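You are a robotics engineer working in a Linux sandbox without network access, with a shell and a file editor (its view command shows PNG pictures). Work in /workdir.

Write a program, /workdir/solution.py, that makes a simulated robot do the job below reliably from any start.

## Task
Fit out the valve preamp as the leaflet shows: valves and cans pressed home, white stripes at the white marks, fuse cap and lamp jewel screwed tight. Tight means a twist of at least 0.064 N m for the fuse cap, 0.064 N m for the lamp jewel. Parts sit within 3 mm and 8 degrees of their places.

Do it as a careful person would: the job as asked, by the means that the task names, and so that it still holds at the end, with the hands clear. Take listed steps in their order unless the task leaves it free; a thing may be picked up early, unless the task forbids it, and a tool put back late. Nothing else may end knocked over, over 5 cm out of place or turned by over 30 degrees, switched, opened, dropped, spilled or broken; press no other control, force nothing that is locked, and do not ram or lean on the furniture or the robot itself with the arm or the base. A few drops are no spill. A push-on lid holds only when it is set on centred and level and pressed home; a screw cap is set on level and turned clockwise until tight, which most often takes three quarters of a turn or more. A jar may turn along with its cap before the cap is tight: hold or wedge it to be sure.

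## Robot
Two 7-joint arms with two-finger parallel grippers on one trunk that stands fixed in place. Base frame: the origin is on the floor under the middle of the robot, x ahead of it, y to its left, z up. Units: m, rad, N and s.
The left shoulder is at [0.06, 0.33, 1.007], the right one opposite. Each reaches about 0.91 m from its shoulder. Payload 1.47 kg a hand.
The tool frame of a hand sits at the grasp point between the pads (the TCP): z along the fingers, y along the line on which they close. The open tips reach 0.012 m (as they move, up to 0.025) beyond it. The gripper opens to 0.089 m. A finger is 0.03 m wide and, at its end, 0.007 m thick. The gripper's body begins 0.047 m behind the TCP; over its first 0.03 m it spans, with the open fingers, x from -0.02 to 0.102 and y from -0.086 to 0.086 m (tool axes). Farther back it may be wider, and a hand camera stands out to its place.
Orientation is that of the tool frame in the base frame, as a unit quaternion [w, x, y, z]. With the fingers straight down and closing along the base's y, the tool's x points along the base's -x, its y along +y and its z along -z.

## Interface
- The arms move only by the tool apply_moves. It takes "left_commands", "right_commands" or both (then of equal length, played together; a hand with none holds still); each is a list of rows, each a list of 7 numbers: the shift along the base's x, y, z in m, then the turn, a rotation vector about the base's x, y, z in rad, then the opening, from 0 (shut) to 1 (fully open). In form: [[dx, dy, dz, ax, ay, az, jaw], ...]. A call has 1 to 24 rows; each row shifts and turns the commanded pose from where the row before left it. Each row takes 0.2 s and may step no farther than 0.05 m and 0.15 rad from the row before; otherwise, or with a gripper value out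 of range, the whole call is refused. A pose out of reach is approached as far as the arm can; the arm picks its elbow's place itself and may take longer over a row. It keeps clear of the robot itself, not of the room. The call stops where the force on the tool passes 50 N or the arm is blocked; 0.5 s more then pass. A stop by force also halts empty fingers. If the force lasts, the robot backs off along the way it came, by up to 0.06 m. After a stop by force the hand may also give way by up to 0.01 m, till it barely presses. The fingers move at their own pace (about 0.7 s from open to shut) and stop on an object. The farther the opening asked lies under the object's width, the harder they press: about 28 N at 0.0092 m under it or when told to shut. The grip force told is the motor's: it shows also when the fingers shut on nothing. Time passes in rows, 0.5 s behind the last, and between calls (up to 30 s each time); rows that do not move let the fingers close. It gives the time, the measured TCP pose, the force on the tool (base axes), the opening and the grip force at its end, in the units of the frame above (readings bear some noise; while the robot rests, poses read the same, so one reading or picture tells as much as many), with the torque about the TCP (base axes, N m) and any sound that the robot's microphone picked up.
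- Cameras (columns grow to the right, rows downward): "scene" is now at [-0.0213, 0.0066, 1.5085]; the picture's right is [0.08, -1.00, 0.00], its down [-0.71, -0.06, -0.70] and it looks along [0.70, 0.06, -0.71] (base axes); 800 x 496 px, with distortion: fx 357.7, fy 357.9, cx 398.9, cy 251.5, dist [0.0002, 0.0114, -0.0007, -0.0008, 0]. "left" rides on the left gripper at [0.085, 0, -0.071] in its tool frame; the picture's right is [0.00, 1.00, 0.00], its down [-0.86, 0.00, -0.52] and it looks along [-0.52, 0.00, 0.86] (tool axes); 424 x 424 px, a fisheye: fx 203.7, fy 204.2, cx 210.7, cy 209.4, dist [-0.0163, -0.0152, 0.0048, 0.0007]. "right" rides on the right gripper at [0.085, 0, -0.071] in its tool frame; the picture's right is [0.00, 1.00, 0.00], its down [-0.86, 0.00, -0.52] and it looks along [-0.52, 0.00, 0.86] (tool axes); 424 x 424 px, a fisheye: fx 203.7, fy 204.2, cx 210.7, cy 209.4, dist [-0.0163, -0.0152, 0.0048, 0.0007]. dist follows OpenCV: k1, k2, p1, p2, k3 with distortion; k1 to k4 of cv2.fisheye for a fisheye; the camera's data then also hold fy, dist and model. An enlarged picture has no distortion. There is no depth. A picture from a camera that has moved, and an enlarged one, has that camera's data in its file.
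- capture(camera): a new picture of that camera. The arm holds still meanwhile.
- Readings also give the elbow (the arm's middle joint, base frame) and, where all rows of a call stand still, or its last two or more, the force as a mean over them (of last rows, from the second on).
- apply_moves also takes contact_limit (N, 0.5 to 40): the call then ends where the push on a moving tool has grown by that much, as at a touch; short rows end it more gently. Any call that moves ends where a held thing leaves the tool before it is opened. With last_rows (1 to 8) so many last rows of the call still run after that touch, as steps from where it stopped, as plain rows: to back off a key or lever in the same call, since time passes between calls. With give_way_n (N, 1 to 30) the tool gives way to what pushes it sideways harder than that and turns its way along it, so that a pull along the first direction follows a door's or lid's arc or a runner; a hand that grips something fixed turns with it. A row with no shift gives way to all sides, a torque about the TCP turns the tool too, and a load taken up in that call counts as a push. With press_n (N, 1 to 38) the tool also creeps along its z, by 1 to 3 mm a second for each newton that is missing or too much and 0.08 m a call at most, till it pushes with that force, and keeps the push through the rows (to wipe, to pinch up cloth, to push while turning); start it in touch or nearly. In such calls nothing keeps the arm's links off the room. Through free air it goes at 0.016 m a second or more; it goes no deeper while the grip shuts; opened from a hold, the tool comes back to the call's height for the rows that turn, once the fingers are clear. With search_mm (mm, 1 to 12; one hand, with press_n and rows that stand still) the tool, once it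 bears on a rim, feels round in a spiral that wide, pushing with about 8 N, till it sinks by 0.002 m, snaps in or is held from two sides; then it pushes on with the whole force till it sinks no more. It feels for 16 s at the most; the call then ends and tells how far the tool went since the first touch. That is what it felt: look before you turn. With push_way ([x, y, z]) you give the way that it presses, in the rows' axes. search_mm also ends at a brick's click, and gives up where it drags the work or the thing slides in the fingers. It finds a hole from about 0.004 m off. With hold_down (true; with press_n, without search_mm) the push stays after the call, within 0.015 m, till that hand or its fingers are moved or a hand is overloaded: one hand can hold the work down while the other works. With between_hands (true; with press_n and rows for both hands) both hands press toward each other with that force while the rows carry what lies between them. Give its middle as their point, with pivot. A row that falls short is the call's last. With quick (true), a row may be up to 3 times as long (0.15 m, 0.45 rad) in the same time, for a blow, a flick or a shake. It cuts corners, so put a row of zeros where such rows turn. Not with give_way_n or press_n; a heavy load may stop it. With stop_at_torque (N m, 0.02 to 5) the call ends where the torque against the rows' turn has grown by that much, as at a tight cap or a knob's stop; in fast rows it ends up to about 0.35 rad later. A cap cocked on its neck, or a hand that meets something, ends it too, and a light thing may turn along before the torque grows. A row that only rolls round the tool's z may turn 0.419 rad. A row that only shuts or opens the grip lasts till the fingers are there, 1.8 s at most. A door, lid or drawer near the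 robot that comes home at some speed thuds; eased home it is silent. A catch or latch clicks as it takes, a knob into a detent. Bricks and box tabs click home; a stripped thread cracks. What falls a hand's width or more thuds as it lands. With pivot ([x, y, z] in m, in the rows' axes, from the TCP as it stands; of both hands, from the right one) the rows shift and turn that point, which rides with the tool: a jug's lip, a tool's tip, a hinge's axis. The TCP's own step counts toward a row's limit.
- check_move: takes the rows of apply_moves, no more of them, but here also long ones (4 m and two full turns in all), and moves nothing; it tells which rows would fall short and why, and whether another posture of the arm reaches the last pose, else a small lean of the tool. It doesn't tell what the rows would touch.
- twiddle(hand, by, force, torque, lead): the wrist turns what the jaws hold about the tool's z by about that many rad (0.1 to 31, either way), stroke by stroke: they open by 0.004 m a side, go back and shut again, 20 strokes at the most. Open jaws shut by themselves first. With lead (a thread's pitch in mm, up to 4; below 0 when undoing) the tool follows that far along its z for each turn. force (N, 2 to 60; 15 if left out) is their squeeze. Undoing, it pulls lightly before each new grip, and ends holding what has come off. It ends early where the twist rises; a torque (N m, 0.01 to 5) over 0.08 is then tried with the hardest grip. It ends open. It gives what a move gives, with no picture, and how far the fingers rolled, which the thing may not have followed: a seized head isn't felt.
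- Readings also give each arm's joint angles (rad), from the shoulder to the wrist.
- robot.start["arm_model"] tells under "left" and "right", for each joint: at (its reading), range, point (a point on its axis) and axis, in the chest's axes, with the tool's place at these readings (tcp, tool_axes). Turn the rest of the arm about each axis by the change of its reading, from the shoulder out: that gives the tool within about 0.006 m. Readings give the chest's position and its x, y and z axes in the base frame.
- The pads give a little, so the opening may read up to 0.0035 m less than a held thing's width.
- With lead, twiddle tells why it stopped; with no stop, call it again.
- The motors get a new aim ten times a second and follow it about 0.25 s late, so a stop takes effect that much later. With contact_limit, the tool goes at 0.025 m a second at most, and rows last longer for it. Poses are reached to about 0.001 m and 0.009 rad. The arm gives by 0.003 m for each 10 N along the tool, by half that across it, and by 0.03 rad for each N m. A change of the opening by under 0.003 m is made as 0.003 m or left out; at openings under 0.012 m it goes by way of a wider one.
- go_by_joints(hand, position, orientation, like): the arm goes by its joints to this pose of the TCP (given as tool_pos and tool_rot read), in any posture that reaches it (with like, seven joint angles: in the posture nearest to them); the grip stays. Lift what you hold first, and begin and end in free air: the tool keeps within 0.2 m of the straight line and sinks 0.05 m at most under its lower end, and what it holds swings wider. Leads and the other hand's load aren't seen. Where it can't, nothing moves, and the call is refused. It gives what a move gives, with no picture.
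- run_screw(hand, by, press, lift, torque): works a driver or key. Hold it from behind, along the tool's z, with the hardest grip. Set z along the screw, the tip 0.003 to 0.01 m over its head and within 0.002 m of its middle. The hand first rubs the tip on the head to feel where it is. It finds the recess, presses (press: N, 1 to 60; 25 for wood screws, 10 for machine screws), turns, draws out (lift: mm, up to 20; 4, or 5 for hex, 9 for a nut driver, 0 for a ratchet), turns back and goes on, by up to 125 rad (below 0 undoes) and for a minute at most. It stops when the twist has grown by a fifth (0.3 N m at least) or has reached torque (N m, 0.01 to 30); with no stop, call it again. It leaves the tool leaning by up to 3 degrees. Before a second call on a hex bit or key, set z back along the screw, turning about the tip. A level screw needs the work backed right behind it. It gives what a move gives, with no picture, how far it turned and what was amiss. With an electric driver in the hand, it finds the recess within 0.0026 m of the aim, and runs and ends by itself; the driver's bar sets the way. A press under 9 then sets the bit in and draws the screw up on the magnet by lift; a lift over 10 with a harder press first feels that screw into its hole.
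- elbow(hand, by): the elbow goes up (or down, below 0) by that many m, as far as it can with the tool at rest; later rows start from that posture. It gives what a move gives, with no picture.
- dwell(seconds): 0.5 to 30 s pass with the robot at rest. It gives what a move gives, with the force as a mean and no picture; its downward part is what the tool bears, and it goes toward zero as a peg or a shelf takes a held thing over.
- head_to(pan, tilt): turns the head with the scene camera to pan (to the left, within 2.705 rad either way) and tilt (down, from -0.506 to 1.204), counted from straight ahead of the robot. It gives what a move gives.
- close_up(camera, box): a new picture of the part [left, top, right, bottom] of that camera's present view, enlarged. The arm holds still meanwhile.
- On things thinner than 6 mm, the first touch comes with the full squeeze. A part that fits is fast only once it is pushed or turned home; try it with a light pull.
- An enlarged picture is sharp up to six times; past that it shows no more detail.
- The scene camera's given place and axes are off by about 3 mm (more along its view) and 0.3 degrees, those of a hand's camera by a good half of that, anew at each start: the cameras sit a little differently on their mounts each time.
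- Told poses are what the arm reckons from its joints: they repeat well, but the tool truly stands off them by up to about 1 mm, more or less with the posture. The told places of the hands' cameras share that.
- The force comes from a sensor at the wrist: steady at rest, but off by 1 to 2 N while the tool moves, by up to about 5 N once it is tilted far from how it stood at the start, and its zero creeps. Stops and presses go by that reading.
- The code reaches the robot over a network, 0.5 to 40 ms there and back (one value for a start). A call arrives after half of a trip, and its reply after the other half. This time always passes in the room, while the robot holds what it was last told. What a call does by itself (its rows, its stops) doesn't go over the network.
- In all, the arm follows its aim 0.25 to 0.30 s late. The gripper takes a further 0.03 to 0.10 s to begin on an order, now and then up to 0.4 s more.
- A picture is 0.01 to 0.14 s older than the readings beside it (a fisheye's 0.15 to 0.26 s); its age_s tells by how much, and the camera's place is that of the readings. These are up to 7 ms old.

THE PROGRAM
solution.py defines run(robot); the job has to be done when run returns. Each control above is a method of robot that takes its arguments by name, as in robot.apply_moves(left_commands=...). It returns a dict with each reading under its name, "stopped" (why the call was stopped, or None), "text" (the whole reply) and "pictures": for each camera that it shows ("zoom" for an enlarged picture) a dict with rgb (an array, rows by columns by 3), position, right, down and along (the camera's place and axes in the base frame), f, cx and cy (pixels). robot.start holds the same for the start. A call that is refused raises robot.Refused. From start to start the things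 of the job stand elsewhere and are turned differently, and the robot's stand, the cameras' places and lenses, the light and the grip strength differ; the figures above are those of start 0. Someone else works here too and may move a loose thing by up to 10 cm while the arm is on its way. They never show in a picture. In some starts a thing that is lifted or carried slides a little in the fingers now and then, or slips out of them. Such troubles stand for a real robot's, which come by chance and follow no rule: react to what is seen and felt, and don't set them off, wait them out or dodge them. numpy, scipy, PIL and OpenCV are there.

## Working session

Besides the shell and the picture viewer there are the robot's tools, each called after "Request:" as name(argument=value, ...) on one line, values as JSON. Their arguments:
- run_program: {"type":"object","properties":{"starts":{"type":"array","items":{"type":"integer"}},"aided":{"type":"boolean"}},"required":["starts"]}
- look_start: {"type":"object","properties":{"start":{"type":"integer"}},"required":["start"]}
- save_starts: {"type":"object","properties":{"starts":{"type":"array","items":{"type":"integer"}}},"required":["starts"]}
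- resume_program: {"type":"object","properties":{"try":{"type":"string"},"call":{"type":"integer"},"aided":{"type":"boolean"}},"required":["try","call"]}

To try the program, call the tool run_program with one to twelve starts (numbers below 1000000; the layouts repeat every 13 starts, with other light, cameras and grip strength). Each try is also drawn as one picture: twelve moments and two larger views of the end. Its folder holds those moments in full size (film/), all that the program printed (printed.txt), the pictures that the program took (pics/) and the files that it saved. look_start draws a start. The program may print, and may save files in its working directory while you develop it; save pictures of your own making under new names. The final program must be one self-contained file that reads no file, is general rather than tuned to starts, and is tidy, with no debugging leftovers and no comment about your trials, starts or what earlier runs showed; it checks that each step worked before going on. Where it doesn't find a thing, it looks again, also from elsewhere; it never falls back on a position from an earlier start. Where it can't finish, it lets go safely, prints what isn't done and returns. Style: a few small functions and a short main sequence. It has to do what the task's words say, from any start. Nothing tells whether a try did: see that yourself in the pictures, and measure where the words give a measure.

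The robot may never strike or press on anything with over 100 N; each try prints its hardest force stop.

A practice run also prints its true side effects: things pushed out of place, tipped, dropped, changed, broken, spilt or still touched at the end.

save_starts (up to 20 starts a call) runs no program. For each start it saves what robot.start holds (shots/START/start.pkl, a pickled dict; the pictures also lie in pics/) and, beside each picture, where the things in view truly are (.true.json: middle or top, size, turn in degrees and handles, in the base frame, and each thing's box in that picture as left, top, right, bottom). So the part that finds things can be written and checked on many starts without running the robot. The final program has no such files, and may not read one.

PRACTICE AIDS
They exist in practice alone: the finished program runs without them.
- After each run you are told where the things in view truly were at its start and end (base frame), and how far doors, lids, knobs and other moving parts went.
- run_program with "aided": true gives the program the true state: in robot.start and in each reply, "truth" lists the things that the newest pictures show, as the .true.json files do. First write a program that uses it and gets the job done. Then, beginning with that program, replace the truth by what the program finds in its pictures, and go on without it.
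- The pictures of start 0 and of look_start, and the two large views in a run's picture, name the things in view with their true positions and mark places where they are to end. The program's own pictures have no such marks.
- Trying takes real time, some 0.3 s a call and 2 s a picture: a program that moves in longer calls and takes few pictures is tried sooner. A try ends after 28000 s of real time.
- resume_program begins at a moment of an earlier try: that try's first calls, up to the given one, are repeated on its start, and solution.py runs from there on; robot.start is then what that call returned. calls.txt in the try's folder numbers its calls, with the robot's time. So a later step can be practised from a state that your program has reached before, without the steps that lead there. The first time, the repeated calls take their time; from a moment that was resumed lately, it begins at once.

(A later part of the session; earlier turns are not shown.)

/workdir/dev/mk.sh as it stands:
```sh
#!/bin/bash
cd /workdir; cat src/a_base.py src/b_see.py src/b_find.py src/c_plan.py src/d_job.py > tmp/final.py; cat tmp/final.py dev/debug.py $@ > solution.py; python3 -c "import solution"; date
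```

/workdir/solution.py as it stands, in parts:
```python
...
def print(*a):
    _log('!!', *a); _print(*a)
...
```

```bash
cd /workdir && sed -n 420,800p tmp/final.py
```

```text
    round_it = (left, front), (right, front), (right, back), (left, back)
    return np.array([(x, y, z) for z in (bottom, top) for x, y in round_it])


def lathe(circles, foot):
    """Points on a round thing with this profile."""
    return np.vstack([circle(radius / 1000, foot + z / 1000 * UP) for radius, z in circles])


def rings(circles, foot=0.0):
    """Strokes along level circles; one with a third number has so many corners."""
    return np.vstack([strokes(circle(radius / 1000, z / 1000 * UP, *sides), 48 // max(sides, default=48))
                      for radius, z, *sides in circles]) + foot


def painted(picture, paint):
    """Where a picture of the table shows a paint. The bare table counts as white."""
    if 'hsv' not in picture:
        rgb = cv2.GaussianBlur(picture['rgb'].astype(np.float32), (0, 0), 0.8)
        seen = sample(picture, rgb, GRID + TABLE * UP)[WORK_AREA & (GRID[..., 0] < 0.72)]
        picture['hsv'] = cv2.cvtColor(rgb / np.median(seen[seen.min(1) > 0], axis=0), cv2.COLOR_RGB2HSV)
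    hue, saturation, light = picture['hsv'].transpose(2, 0, 1)
    if paint == 'black':
        return np.float32((light < 0.42) & (saturation < 0.35))
    middle, spread, least = PAINTS[paint]
    return np.float32((abs((hue - middle + 180) % 360 - 180) < spread) & (saturation > least) & (light > 0.15))


def find_box(picture, paint, box, level, details=np.zeros((0, 2, 3))):
    """The pose of a painted box whose front is toward the robot, or None."""
    plan = sample(picture, painted(picture, paint), GRID[::2, ::2] + level * UP)
    near, best = square(0.2, 2 * CELL), (0.4, None)
    for yaw in np.radians(range(-160, -19, 3)):
        local = placed((0, 0, -yaw), near)[:, :2]
        beyond = np.maximum(box[0][:2] - local, local - box[1][:2]).max(1).reshape(101, 101)
        inside, round_it = beyond < 0, abs(beyond - 0.012) < 0.01
        scores = cv2.filter2D(plan, -1, inside / inside.sum() - round_it / round_it.sum()) * WORK_AREA[::2, ::2]
        if scores.max() > best[0]:
            best = scores.max(), GRID[::2, ::2].reshape(-1, 3)[scores.argmax()] + yaw * UP
    return None if best[1] is None else fit_box(picture, box, best[1], details)


def fit_box(picture, box, guess, details):
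    """The pose of a box that stands near guess and has these strokes on it, or None."""
    top = np.vstack([strokes(corners(box)[[4, 5, 6, 7, 4]], 24), details])
    pose, score = locate(picture, lambda at: np.vstack([placed(at, top), outline(picture, placed(at, corners(box)))]),
                         guess, 0.016, np.radians(np.linspace(-5, 5, 11)))
    return pose if score > 0.2 else None


def fit_part(picture, kind, guess, reach):
    """The foot of a part that stands within reach of guess, or None."""
    drawing = np.vstack([outline(picture, lathe(kind.profile, guess)) - guess, rings(kind.rings)])
    foot, score = locate(picture, lambda at: drawing + at, guess, reach)
    return foot if score > kind.sure else None


def fit_seat(picture, kind, guess, yaw):
    """The middle of an empty seat that lies near guess, or None."""
    drawing = placed((0, 0, yaw + np.pi / 2), rings(kind.marks))
    seat, score = locate(picture, lambda at: drawing + at, guess, 0.01)
    return seat if score > 0.33 else None


def find_part(picture, part, taken):
    """The foot of a loose part, found by its paint where the picture is not taken by known things; or None."""
    feet = GRID[WORK_AREA & (sample(picture, taken, GRID + TABLE * UP) == 0)] + TABLE * UP
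    ends, radius = ((0.020, 0.023), 0.008) if part.kind is JEWEL else ((0, part.height), part.width / 2)
    low, high = (project(picture, feet + z * UP) @ [[1], [1j]] for z in ends)
    size = radius * picture['f'] / ((feet - picture['position']) @ picture['along'])[:, None]
    around = np.exp(1j * np.linspace(0, 2 * np.pi, 20, endpoint=False))

    def share(along, out):
        """The share of paint at points so far along the part's axis and so many radii out from it."""
        at = low + (high - low) * along + size * np.exp(1j * np.angle(high - low)) * out
        return ndimage.map_coordinates(painted(picture, part.paint), [at.imag, at.real], order=1).mean(1)

    scores = share(np.linspace(0, 1, 20), 0.6 * around ** 7) - share(np.clip(0.5 + around.real, 0, 1), 1.5 * around)
    return fit_part(picture, part.kind, feet[scores.argmax()], 0.01) if scores.max() > 0.45 else None


def cover(picture, taken, points):
    """Marks the part of the picture that a convex thing with these points takes."""
    hull = cv2.convexHull(np.rint(project(picture, points)).astype(np.int32))
    cv2.fillConvexPoly(taken, hull, 1)
    cv2.polylines(taken, [hull], True, 1, 7)


def strangers(picture, taken):
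    """The greatest height that coloured things, other than the known ones, can have on each cell of the table."""
    strange = cv2.morphologyEx(painted(picture, 'any') * (1 - taken), cv2.MORPH_OPEN, np.ones((5, 5)))
    solid, tops = GRID[..., 0] > 0.48, np.zeros(GRID.shape[:2])
    for z in np.arange(TABLE + 0.002, 0.88, 0.004):
        solid &= sample(picture, strange, GRID + z * UP) > 0.5
        tops[solid] = z + 0.004
    return ndimage.grey_opening(tops, 9)


def find_stripe(picture, foot):
    """The way that the white stripe on an octal valve's base faces, or None."""
    toward = np.arctan2(*(picture['position'] - foot)[1::-1])
    angles = toward + np.radians(np.arange(-90, 91))
    band = np.array([[foot + 0.017 * heading(a) + z * UP for a in angles] for z in np.linspace(0.017, 0.028, 9)])
    light = np.log(np.median(sample(picture, picture['rgb'].min(2).astype(np.float32), band), axis=0) + 10)
    mean = ndimage.uniform_filter1d(light, 11)
    ridge = (mean - np.maximum(np.roll(mean, 14), np.roll(mean, -14)))[20:-20]
    peak = ridge.argmax()
    if ridge.max() < 0.5:
        return None
    near = slice(peak + 8, peak + 33)
    return np.average(angles[near], weights=light[near] > light[near].max() - ridge.max() / 2)


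class Bench:
    """The two hands, and where the things of the job stand."""

    def __init__(self, robot):
        self.robot, self.parts = robot, kit()
        self.hands = Hand(robot, 'left'), Hand(robot, 'right')
        self.scene_offset = np.zeros(3)
        self.amp = self.holder = self.others = None

    def park(self):
        for hand in self.hands:
            hand.park()

    def views(self):
        """Pictures of the table: from the head, and then from the hands at several places."""
        self.park()
        box = project(self.robot.start['pictures']['scene'], corners(((0.47, -0.36, TABLE), (0.95, 0.48, 0.86))))
        picture = close_up(self.robot, 'scene', *box.min(0), *box.max(0))
        yield dict(picture, position=picture['position'] + self.scene_offset)
        for hand, x, y in zip(self.hands[::-1] * 2, (0.5, 0.5, 0.62, 0.62), (-0.05, 0.1, -0.2, 0.25)):
            hand.travel(np.array([x, y, 1.05]), tool_frame(0, np.radians(30)))
            yield photo(hand, np.array([x + 0.15, y, TABLE]), 0.55)
            hand.park()

    def survey(self):
        """Finds everything anew, in as many views as it takes."""
        self.amp = self.holder = self.others = None
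        for part in self.parts:
            part.foot = None
        for picture in self.views():
            if self.amp is None:
                self.amp = find_box(picture, 'green', PREAMP, DECK, self.seats())
            if self.holder is None:
                self.holder = find_box(picture, 'wood', HOLDER, HOLDER_TOP - 0.01)
            if self.amp is not None and self.holder is not None and self.find_parts(picture):
                return
        if self.amp is None or self.holder is None:
            raise Trouble('the preamp or the valve holder is not to be seen')

    def seats(self):
        """The strokes of the preamp's empty seats."""
        return np.vstack([rings(part.kind.marks[:2], [*part.seat, DECK])[::3] for part in self.parts
                          if not part.fitted and part.kind is not CAN])

    def boxes(self):
        """The corners of the boxes that the preamp and the holder are made of."""
        preamp = [placed(self.amp, corners(box)) for box in (PREAMP, KNOBS, TRANSFORMER)]
        return preamp + [placed(self.holder, corners(HOLDER))]

    def find_parts(self, picture):
        """Looks for the parts that have no known place yet. Tells whether all have one now."""
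        taken = np.zeros(picture['rgb'].shape[:2], np.float32)
        for box in self.boxes():
            cover(picture, taken, box)
        for part in sorted(self.parts, key=lambda part: bool(part.paint) and not part.fitted):
            if part.fitted:
                part.foot = self.home(part)
            elif part.foot is None:
                part.foot = placed(self.holder, part.slot) if part.slot else find_part(picture, part, taken)
            if part.foot is not None:
                cover(picture, taken, lathe(part.kind.profile, part.foot))
        if self.others is None:
            self.others = strangers(picture, taken)
        return all(part.foot is not None for part in self.parts)

    def home(self, part):
        """Where the part's foot is to end."""
        return placed(self.amp, [*part.seat, part.kind.home])

    def align(self):
        """Brings the head's camera into line with the left hand's, by a look at the preamp from both."""
        self.survey()
        hand, middle = self.hands[0], np.r_[self.amp[:2], DECK]
        hand.travel(middle + [-0.1, 0.02, 0.19], tool_frame(hand.bearing(middle), np.radians(35)))
        near = fit_box(photo(hand, middle, 0.36), PREAMP, self.amp, self.seats())
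        if near is not None:
            self.scene_offset = (near - self.amp) * [1, 1, 0]


def spot(hand, part, reach):
    """Measures with the hand's camera where a part stands, from farther back if need be. Gives the picture."""
    for back in (0, 0.03):
        if back:
            hand.go(hand.rows(hand.rot.apply(-back * UP)))
        picture = photo(hand, part.foot + UP * part.height / 2, 0.04 + 0.7 * part.height + 2 * reach)
        foot = fit_part(picture, part.kind, part.foot, reach)
        if foot is not None:
            part.foot = foot
            return picture
    raise Trouble('it is not where it should be')


def spot_stripe(hand, part):
    """The way that an octal valve's stripe faces, or None. A fitted valve may lean, so its socket tells its axis."""
    if not part.fitted:
        return find_stripe(spot(hand, part, 0.01), part.foot)
    picture, arcs = photo(hand, part.foot + 0.015 * UP, 0.09), rings(SOCKET_ARCS)
    arcs = arcs[arcs[:, 0, :2] @ (picture['position'] - part.foot)[:2] > 0]
    foot, score = locate(picture, lambda at: arcs + at, part.foot, 0.004)
    stripe = find_stripe(picture, foot)
    if stripe is None or score < 0.33:
        raise Trouble('its stripe is not to be seen')
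    return stripe


def spot_seat(bench, hand, part):
    """Measures the part's seat with the hand's camera, and corrects the preamp's place by it, if it is seen."""
    if part.kind is CAN:
        guess = placed(bench.amp, [*part.seat, SMALL.home])
        seat = fit_part(photo(hand, guess + 0.04 * UP, 0.08), SMALL, guess, 0.01)
    else:
        guess = placed(bench.amp, [*part.seat, DECK])
        seat = fit_seat(photo(hand, guess + 0.012 * UP, 0.07), part.kind, guess, bench.amp[2])
    if seat is not None:
        bench.amp = bench.amp + seat - guess
    return seat is not None


def spot_held(hand, part):
    """How the held part has shifted and turned in the fingers since they took it, or None if it is not seen."""
    frame = hand.rot * tool_frame(0, part.tilt).inv()
    grip, foot = hand.pos + hand.rot.apply(part.kind.pad), -part.kind.hold * UP
    picture = photo(hand, grip + frame.apply(foot + part.height * UP), 0.05)
    return fit_held(reframed(picture, frame.as_matrix().T, grip), part.kind)


def fit_held(picture, kind):
    """Fits a part held at the origin: first its top, and then its lean in the plane of the pads."""
    foot = -kind.hold * UP
    body, top = lathe(kind.profile, foot), rings(kind.rings, foot)
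    if kind is SMALL:
        arcs = rings(SMALL_ARCS, foot)
        top = np.vstack([top, arcs[arcs[:, 0, 0] > 0.0025]])
    ups = (0.0,) if kind.pad == PAD_CORNER else np.linspace(-0.008, 0.008, 9)
    shift, score = locate(picture, lambda at: top + at, np.zeros(3), 0.012, ups)
    if kind.pad == PAD_CORNER:
        return (shift * [1, 0, 0], FIRM[1]) if score > kind.sure else None
    sway = Rotation.from_rotvec([-shift[1] / top[..., 2].mean() * (kind is OUTPUT), 0, 0])  # only its bulb can rock
    plane = Rotation.from_rotvec([-np.pi / 2, 0, 0])
    picture = reframed(picture, plane.as_matrix(), shift * [0, kind is not OUTPUT, 0])
    body, top = (points @ (plane * sway).as_matrix().T for points in (body, top))
    (ahead, up, lean), score = locate(
        picture, lambda at: np.vstack([outline(picture, placed(at, body), 48), placed(at, top)]),
        np.zeros(3), 0.01, np.radians(np.linspace(-12, 12, 25)), doubt=(300, 300, 3))
    return (np.array([ahead, 0, up]), Rotation.from_rotvec([0, -lean, 0]) * sway) if score > kind.sure else None


def camera_mount(hand):
    """Where the hand's camera truly sits, in the tool's axes, as the open fingers in its first picture show."""
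    mount, half = np.array([0.085, 0.0, -0.0707]), FULL_OPENING / 2
    pad = strokes(np.array([[0.0127, 0, 0.0102], [-0.0135, 0, 0.0102], [-0.0135, 0, -0.016]]), 12)
    back = strokes(np.array([[0.0147, 0.0088, -0.018], [0.0147, 0.0068, 0.0107], [0.0147, 0.002, 0.0107]]), 8)
    finger = np.vstack([pad, back]) + [0, half, 0]
    drawing = np.vstack([finger, finger * [1, -1, 1]]) @ hand.rot.as_matrix().T
    picture = dict(hand.robot.start['pictures'][hand.side], position=hand.rot.apply(mount))
    shift, score = locate(picture, lambda at: drawing + at, np.zeros(3), 0.006, np.linspace(-0.008, 0.008, 9))
    return mount - hand.rot.inv().apply(shift) if score > 0.55 else mount


# ---------------------------------------------------------------- room to work

LEVELS = np.arange(TABLE, 0.93, 0.003)


def cells(points):
    """The row and the column of the grid under each point."""
    index = np.rint((np.asarray(points) - GRID[0, 0])[..., :2] / CELL).astype(int)
    return np.clip(index, 0, np.array(GRID.shape[:2]) - 1)


def skyline(bench, without):
    """The height of what stands on each cell of the table."""
    tops = np.where(GRID[..., 1] > WALL_Y, 2.0, bench.others)
    solids = [box - 0.004 * UP for box in bench.boxes()] + [placed(bench.amp, corners(LEAFLET))]
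    solids += [circle(part.width / 2, part.foot + (part.height + 0.004) * UP) for part in bench.parts
               if part is not without and part.foot is not None and not (part.fitted and part.seat == without.seat)]
    for points in solids:
        ground = cv2.convexHull(cells(points)[:, ::-1].astype(np.int32))
        tops = np.maximum(tops, cv2.fillConvexPoly(np.zeros(tops.shape, np.uint8), ground, 1) * points[:, 2].max())
    return tops


def gripper_points(opening):
    """Points on the outside of the fingers, their links, the gripper's body and the camera."""
    half, knuckle = opening / 2, 0.05 + 0.4 * opening

    def slab(depth, *path):
        line = np.vstack([np.linspace(a, b, 7) for a, b in zip(path, path[1:])])
        return [(x, side * y, z) for x in np.linspace(-depth, depth, 5) for y, z in line for side in (-1, 1)]

    camera = [(x, y, z) for x in (0.04, 0.07, 0.102) for y in (-0.02, 0, 0.02) for z in (-0.05, -0.09)]
    return np.array(slab(0.015, (half, 0.025), (half + 0.007, 0.025), (half + 0.013, -0.015))
                    + slab(0.009, (half + 0.018, -0.015), (knuckle, -0.037), (knuckle, -0.06))
                    + slab(0.020, (0, -0.047), (0.05, -0.047))
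                    + slab(0.040, (0, -0.085), (0.05, -0.085), (0.05, -0.2)) + camera)


class Room:
    """Tells how far the gripper stays from everything but one part."""

    def __init__(self, bench, part):
        self.part, self.tops = part, skyline(bench, part)
        self.gaps = np.array([cv2.distanceTransform((self.tops < z).astype(np.uint8), cv2.DIST_L2, 5)
                              for z in LEVELS]) * CELL
        self.points = gripper_points(part.width + PLAY)

    def margins(self, hand, foot, rot):
        """The clearance and the spare reach with the hand on the part at foot."""
        tcp = tcp_at(self.part, foot, rot)
        points = rot.apply(self.points) + tcp
        level = np.clip(np.searchsorted(LEVELS, points[:, 2]) - 1, 0, len(LEVELS) - 1)
        wrist = tcp - 0.247 * rot.apply(UP)
        wall = WALL_Y - max(wrist[1] + 0.12, hand.elbow(tcp, rot)[1] + 0.135)
        gap = min(self.gaps[(level, *cells(points).T)].min(), wall)
        lift = max(self.part.kind.rim + 0.01 - foot[2], 0.03)
        return gap, min(hand.spare_reach(tcp + z * UP, rot) for z in (0, lift))

    def risks(self, hand, foot, tilt):
        """Azimuths, and for each a risk that is 1 where the gripper touches or the arm is at full stretch."""
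        azimuths = hand.bearing(foot) + np.radians(np.arange(-100, 101, 5))
        gap, reach = np.array([self.margins(hand, foot, tool_frame(a, tilt)) for a in azimuths]).T
        return azimuths, np.exp(-gap / 0.0025) + np.exp(-reach / 0.008)

    def best(self, hand, foot, tilt):
        """The cost and the azimuth of the best way to come at foot."""
        azimuths, risks = self.risks(hand, foot, tilt)
        costs = np.where(risks < 1, risks, np.inf) + 0.08 * (azimuths - hand.bearing(foot)) ** 2
        return costs.min(), azimuths[costs.argmin()]

    def sweep(self, hand, foot, tilt, most):
        """The ends of a range of azimuths at foot that is safe, and as wide as can be up to most."""
        azimuths, risks = self.risks(hand, foot, tilt)
        costs = risks + 0.02 * (azimuths - hand.bearing(foot)) ** 2
        for steps in range(round(most / np.radians(5)), 1, -1):
            worst = np.lib.stride_tricks.sliding_window_view(costs, steps + 1).max(1)
            if worst.min() < max(0.15, 1.5 * costs.min()):
                break
        return azimuths[worst.argmin()], azimuths[worst.argmin() + steps]

    def over(self, a, b):
        """A height that clears everything near the line from a to b."""
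        lane = cv2.line(np.zeros(self.tops.shape, np.uint8), *(tuple(map(int, cells(p)[::-1])) for p in (a, b)),
                        1, int(0.14 / CELL))
        tops = self.tops[lane > 0]
        return max(tops[tops < 1].max(), DECK) + 0.015

    def clear_spot(self):
        """A place on the near part of the table that is far from everything."""
        near = (abs(GRID[..., 0] - 0.59) < 0.04) & (abs(GRID[..., 1] + 0.04) < 0.16)
        return GRID[near][self.gaps[1][near].argmax()] + TABLE * UP


def choose_grip(room, hands, start, goal, to_screw=False):
    """The cost, the hand, the tilt and the two azimuths of the carry that leaves the most room at both ends."""
    part, options = room.part, []
    usual = 'left' if part.kind in (RECTIFIER, OUTPUT, SMALL) else 'right'
    least, liked, most = (35, 45, 45) if to_screw else (15, 30, 65) if part.kind.pad == PAD_MIDDLE else (20, 30, 50)
    for hand in hands:
        for tilt in np.radians(range(least, most + 1, 5)):
            (first, pick), (second, place) = room.best(hand, start, tilt), room.best(hand, goal, tilt)
            cost = first + second + 0.4 * (tilt - np.radians(liked)) ** 2 + 0.3 * (hand.side != usual)
            options.append((cost, hand, tilt, pick, place))
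    return min(options, key=lambda option: option[0])


def plan(bench, room):
    """The grip for a part, and a clear spot if it is so hemmed in that it had better go there first."""
    part, aside = room.part, None
```

```bash
cd /workdir && sed -n 800,1165p tmp/final.py
```

```text
    part, aside = room.part, None
    cost, *grip = choose_grip(room, bench.hands, part.foot, bench.home(part), part.threaded)
    if part.paint and cost > 0.4:
        clear = room.clear_spot()
        first, *other = choose_grip(room, bench.hands, part.foot, clear)
        if first + choose_grip(room, bench.hands, clear, bench.home(part), part.threaded)[0] + 0.25 < cost:
            cost, grip, aside = first, other, clear
    if np.isinf(cost):
        raise Trouble('there is no room to take it')
    return grip, aside


# ---------------------------------------------------------------- handling

# The offsets, ahead and to the left, at which a part is offered to a hole, one after the other.
NUDGES = np.array([(0, 0, 0), (1, 0, 0), (-1, 0, 0), (2, 0, 0), (-2, 0, 0), (0, 1, 0), (0, -1, 0)]) * 0.0015
THREAD = 6 * np.pi  # the turn that the threads take
STIFF, TIGHT = 0.15, 0.10  # N m: the twist that ends a stroke, and the twist that a tight part must have borne
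SLOW = 0.07  # the turn of a row round a thread; the arm swings its elbow far for it and cannot follow a faster one


def carry(hand, room, pos, rot, hanging=0.03):
    """Up and across to over pos, with the lowest point that hangs under the TCP clear of everything."""
    level = room.over(hand.pos, pos) + hanging
    if hand.pos[2] < level - 0.002:
        hand.go(hand.rows((level - hand.pos[2]) * UP))
    hand.travel(np.r_[pos[:2], max(level, pos[2])], rot)


def holds(hand, part):
    """Whether the shut fingers are as far apart as the part is wide."""
    return hand.jaw == 0 and abs(hand.width + 0.0008 - part.width) < min(0.004, part.width / 3)


def take(hand, room, azimuth, tilt):
    """Comes down on the part, measuring it on the way, and shuts the fingers on it."""
    part, rot = room.part, tool_frame(azimuth, tilt)
    part.tilt, part.slid = tilt, FIRM
    over = (part.height - part.kind.hold + 0.04) * UP
    carry(hand, room, tcp_at(part, part.foot, rot) + over, rot)
    hand.go(hand.rows(tcp_at(part, part.foot, rot) + over - hand.pos))
    spot(hand, part, 0.01)
    hand.go(hand.rows(tcp_at(part, part.foot, rot) + over - 0.005 * UP - hand.pos))
    for _ in range(2):
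        if not hand.shift(tcp_at(part, part.foot, rot) - hand.pos, contact_limit=6):
            break
    else:
        raise Trouble('the fingers met something on their way down')
    if tilt:  # with the fingers straight down, the camera now sees the part at too flat an angle
        spot(hand, part, 0.004)
    hand.go(hand.rows(tcp_at(part, part.foot, rot) - hand.pos) + hand.rows() + hand.jaw_row(0))
    if not holds(hand, part):
        raise Trouble('the fingers did not get it')


def let_go(hand, part):
    """Opens and draws back till the fingers are over the part."""
    rise = part.height - part.kind.hold + 0.03
    hand.play(hand.jaw_row(part.width + PLAY) + hand.rows(hand.rot.apply([0, 0, -0.02]) + rise * UP))


def turn_in_place(hand, room, angle):
    """Turns an octal valve where it stands, lifting it a little for each stroke."""
    part = room.part
    tilts = [part.tilt] if part.fitted else np.radians([0, 15, 30])
    tilt = next((t for t in tilts if room.best(hand, part.foot, t)[0] < 0.5), tilts[-1])
    low, high = room.sweep(hand, part.foot, tilt, abs(angle) + 0.2)
    count = int(abs(angle) / (high - low)) + 1
    stroke = angle / count * UP
    take(hand, room, (low + high - stroke[2]) / 2, tilt)
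    for again in range(count):
        rows = hand.jaw_row(part.width + PLAY) + hand.rows(turn=-stroke) + hand.jaw_row(0) if again else []
        hand.go(rows + hand.rows(0.002 * UP) + hand.rows(turn=stroke) + hand.rows(-0.002 * UP))
    let_go(hand, part)


def face_mark(bench, hand, room, turn):
    """Turns an octal valve till a carry with about this turn brings its stripe to the mark. Gives the true turn."""
    part, mark = room.part, bench.amp[2] - np.pi / 2
    view = np.clip(wrap(mark - turn + np.pi), hand.bearing(part.foot), hand.bearing(part.foot) + 0.7)
    for _ in range(6):
        carry(hand, room, part.foot + 0.14 * UP - 0.15 * heading(view), tool_frame(view, np.radians(35)))
        stripe = spot_stripe(hand, part)
        missing = np.radians(100) if stripe is None else wrap(mark - stripe - turn)
        if abs(missing) < np.radians(4):
            return turn + missing
        turn_in_place(hand, room, missing)
    raise Trouble('its stripe does not come round')


def pick_up(bench, room, hand, tilt, pick, place):
    """Takes the part by a planned grip. Gives the hand, and its azimuths here and at the goal."""
    part = room.part
    hand.grip(part.width + PLAY)
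    if part.keyed:
        place = pick + face_mark(bench, hand, room, place - pick)
    take(hand, room, pick, tilt)
    hand.go(hand.rows(0.02 * UP, step=0.011))
    return hand, pick, place


def hold_over(hand, room, foot, azimuth):
    """Carries the held part till its foot is at foot, or over it if things are in the way."""
    rot = upright(room.part, azimuth)
    carry(hand, room, tcp_at(room.part, foot, rot), rot, tcp_at(room.part, np.zeros(3), rot)[2])


def has_slid(hand, part):
    """Looks at the held part and notes how it sits in the fingers now. Tells whether that has changed."""
    seen = spot_held(hand, part)
    if seen is None:
        return True
    shift, turn = seen
    top = shift + turn.apply((part.height - part.kind.hold) * UP)
    firm = np.hypot(*top[:2]) < 0.0015 and abs(shift[2]) < 0.004 and turn.magnitude() < 0.05
    part.slid = FIRM if firm else seen
    return not firm


def bring(bench, hand, room, azimuth, nudge):
    """Carries the held part to just over its seat, and off that by nudge, after a look at both."""
    part = room.part
    rise = (part.kind.rim - part.kind.home + 0.002) * UP
    clear = 0.045 + 0.06 * max(part.tilt - 0.6, 0)  # from this far back the held part does not hide its seat
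    for back in (clear, clear + 0.025):
        hold_over(hand, room, bench.home(part) + rise + 0.01 * UP - back * heading(azimuth), azimuth)
        if spot_seat(bench, hand, part):
            break
    else:
        raise Trouble('its seat is not where it should be')
    if not holds(hand, part) or (has_slid(hand, part) and part.threaded):
        raise Trouble('it has slid in the fingers')
    lower(hand, part, bench.home(part) + rise + placed((0, 0, azimuth), nudge), azimuth)


def lower(hand, part, foot, azimuth):
    """Brings the part's foot upright across and then down to foot, noting what the force reads in free air."""
    rot = upright(part, azimuth)
    pos = tcp_at(part, foot, rot)
    if (rot * hand.rot.inv()).magnitude() > 0.02:
        hand.go(hand.rows(turn=(rot * hand.rot.inv()).as_rotvec()))
    hand.go(hand.rows((pos - hand.pos) * [1, 1, 0]) + hand.rows((pos[2] + 0.006 - hand.pos[2]) * UP))
    hand.free = hand.force
    hand.go(hand.rows(pos - hand.pos) + hand.rows() * 2)


def press(hand, limit, floor, deep=np.inf):
    """Pushes straight down, giving way sideways, till the force or the floor is reached. Tells of a snap.

    Higher up than deep, it gives up early on a part that does not sink under the push.
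    """
    lead, touch = np.zeros(2), hand.pos[2]
    for _ in range(50):
        push, z, snapped = hand.force - hand.free, hand.pos[2], 'snap' in hand.reply['text']
        touch = z if push[2] < 4 else touch
        if snapped or push[2] > (12 if z > max(deep, touch - 0.001) else limit) or z < floor:
            break
        aside = np.clip(0.00025 * push[:2], -0.0015, 0.0015)
        lead += 0.35 * aside * (push[2] > 3)
        hand.shift(np.r_[aside + lead, -0.002 if push[2] < 4 else -0.003])
    relax(hand)
    return snapped


def relax(hand):
    """Gives way till the hand bears next to nothing."""
    for _ in range(6):
        push = hand.force - hand.free
        if np.linalg.norm(push) < 2.5:
            break
        hand.shift(np.clip(push * [0.00025, 0.00025, 0.0009], -0.016, 0.016))


def is_fast(hand):
    """Tries the held part with a light pull."""
    top = hand.pos[2] + 0.002
    for _ in range(15):
        if (hand.force - hand.free)[2] < -3.5 or hand.pos[2] > top:
            break
        hand.shift(0.001 * UP)
    fast = hand.pos[2] < top
    relax(hand)
    return fast


def plug(hand, part, home):
    """Presses a valve or a can home."""
    if part.kind is CAN:
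        hand.shift((home + 0.005 - hand.pos[2]) * UP, contact_limit=4)
    snapped = press(hand, 32, home - 0.006, home + 0.004)
    if not (snapped or (hand.pos[2] < home + 0.002 and is_fast(hand))):
        raise Trouble('it does not go home')


def drop_in(hand, home):
    """Lowers the fuse into its holder, as far as the fingers can follow."""
    press(hand, 4, home + 0.005)
    if hand.pos[2] > home + 0.009:
        raise Trouble('it does not go into its holder')


def wind(hand, part, rows, **options):
    """Plays rows that turn the hand round the part's axis."""
    return hand.play(rows, pivot=hand.rot.apply(part.pad).tolist(), **options)


def regrip(hand, part, axis, azimuth):
    """Opens, swings round the part and shuts again. After a stop, the pads first go back to their point of the axis."""
    for _ in range(3):
        back = (axis - hand.pos - hand.rot.apply(part.pad)) * bool(hand.reply['stopped'])
        rows = hand.jaw_row(part.width + PLAY) + hand.rows(back)
        if not wind(hand, part, rows + hand.rows(turn=(azimuth - hand.azimuth) * UP, swing=SLOW) + hand.jaw_row(0)):
            break


def is_tight(hand, part, low):
    """Twists on in small steps and opens. The drop of the reading tells what twist the part has borne."""
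    idle = hand.twist
    for _ in range(int((hand.azimuth - low) / 0.045)):
        if wind(hand, part, hand.rows(turn=-0.045 * UP)) or hand.twist - idle > STIFF:
            break
    wound = hand.twist
    hand.grip(part.width + PLAY)
    return wound - hand.twist > TIGHT


def screw_down(hand, part, axis, low, high):
    """Turns the part stroke by stroke. Tells how far it went and whether it is tight."""
    total = 0
    while total < 1.3 * THREAD and holds(hand, part):
        before = hand.azimuth
        rows = hand.rows(-0.002 * UP) + hand.rows(turn=min(low - before, 0) * UP, swing=SLOW)
        stopped = wind(hand, part, rows, stop_at_torque=STIFF)
        stroke = max(before - hand.azimuth, 0.02)
        total += stroke
        if not stopped:
            hand.shift(0.002 * UP)
        regrip(hand, part, axis, high)
        if stopped and (stroke < 0.35 or total > 0.9 * THREAD):
            if is_tight(hand, part, low):
                return total, True
            total += high - hand.azimuth
            regrip(hand, part, axis, high)
    return total, False


def screw(bench, hand, room, home):
    """Sets the cap or the jewel on its thread and screws it tight. One that jams is unscrewed again."""
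    part = room.part
    hand.shift((home + 0.006 - hand.pos[2]) * UP, contact_limit=3)
    press(hand, 4, home - 0.004)
    if hand.pos[2] > home + 0.009:
        raise Trouble('it does not go onto its thread')
    axis = hand.pos + hand.rot.apply(part.pad)
    low, high = room.sweep(hand, bench.home(part), part.tilt, np.radians(70))
    total, tight = screw_down(hand, part, axis, low, high)
    if not (tight and total > 0.7 * THREAD):
        for _ in range(int(min(total, THREAD) / (high - low)) + 2):
            regrip(hand, part, axis, low)
            wind(hand, part, hand.rows(turn=(high - low) * UP, swing=SLOW))
        raise Trouble('it does not run down its thread and get tight')


def install(bench, hand, room, azimuth, nudge):
    """Takes the held part to its seat and makes it fast there."""
    part = room.part
    bring(bench, hand, room, azimuth, nudge)
    home = tcp_at(part, bench.home(part), hand.rot)[2]
    if part.kind is FUSE:
        drop_in(hand, home)
    elif part.threaded:
        screw(bench, hand, room, home)
    else:
        plug(hand, part, home)


def set_down(hand, room, foot, azimuth):
    """Sets the held part on the table, or back into its hole in the holder."""
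    part = room.part
    for nudge in NUDGES:
        hold_over(hand, room, foot + 0.022 * UP, azimuth)
        has_slid(hand, part)
        lower(hand, part, foot + placed((0, 0, azimuth), nudge) + (0.016 if part.slot else 0.008) * UP, azimuth)
        down = tcp_at(part, foot, hand.rot)[2]
        press(hand, 5, down - 0.006)
        if not part.slot or hand.pos[2] < down + 0.005:
            break
    let_go(hand, part)


# ---------------------------------------------------------------- the job

def fit(bench, part):
    """One try at a part, from finding it to having it fast in its place."""
    bench.survey()
    if part.foot is None:
        raise Trouble('it is not to be seen')
    room = Room(bench, part)
    grip, aside = plan(bench, room)
    hand, pick, place = pick_up(bench, room, *grip)
    if aside is not None:
        set_down(hand, room, aside, place)
        raise Trouble('it was hemmed in and has been set aside')
    for nudge in NUDGES[:1] if part.threaded else NUDGES:
        try:
            install(bench, hand, room, place, nudge)
            part.fitted = True
            let_go(hand, part)
            return
        except Trouble as trouble:
            if not holds(hand, part):
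                raise
            print(f'{part.name}: {trouble}')
    set_down(hand, room, part.foot, pick)
    raise Trouble('it has been put back')


def check_stripe(bench, part):
    """Looks at the stripe of a fitted octal valve, and turns the valve in its socket if that is off the mark."""
    bench.survey()
    room = Room(bench, part)
    hand, part.tilt = choose_grip(room, bench.hands, part.foot, part.foot)[1:3]
    hand.grip(part.width + PLAY)
    face_mark(bench, hand, room, 0)


def release(hand):
    """Sets what the hand still holds down on whatever is under it, and opens shut fingers a little."""
    if hand.jaw == 0:
        hand.rest()
        if hand.width > 0.003:
            hand.shift(min(TABLE + 0.02 - hand.pos[2], 0) * UP, contact_limit=3)
        hand.grip(hand.width + PLAY)


def insist(bench, name, step):
    """Tries a step till it works, five times at the most. Tells whether it did."""
    for _ in range(5):
        try:
            step()
            return True
        except (Trouble, bench.robot.Refused) as trouble:
            print(f'{name}: {trouble}')
            for hand in bench.hands:
                release(hand)
    return False


def run(robot):
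    bench = Bench(robot)
    for hand in bench.hands:
        insist(bench, 'unfolding', hand.unfold)
    missing = []
    if insist(bench, 'first look', bench.align):
        for part in bench.parts:
            if not insist(bench, part.name, partial(fit, bench, part)):
                break
            if part.keyed and not insist(bench, part.name, partial(check_stripe, bench, part)):
                missing.append(f'the stripe of the {part.name}')
    insist(bench, 'parking', bench.park)
    missing += [part.name for part in bench.parts if not part.fitted]
    print('Not done: ' + ', '.join(missing) if missing else 'Done.')
```

```bash
cd /workdir && bash dev/mk.sh && cp tmp/final.py solution.py && grep -n -i -E "truth|debug|open\(|pickle|imwrite" solution.py; python3 -c "import solution; print('ok')"; md5sum solution.py; cp -r src tmp/src_050
```

```text
ok
c785d769eb9b184b4a34f21185e83af3  solution.py
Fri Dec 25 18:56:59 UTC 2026
```

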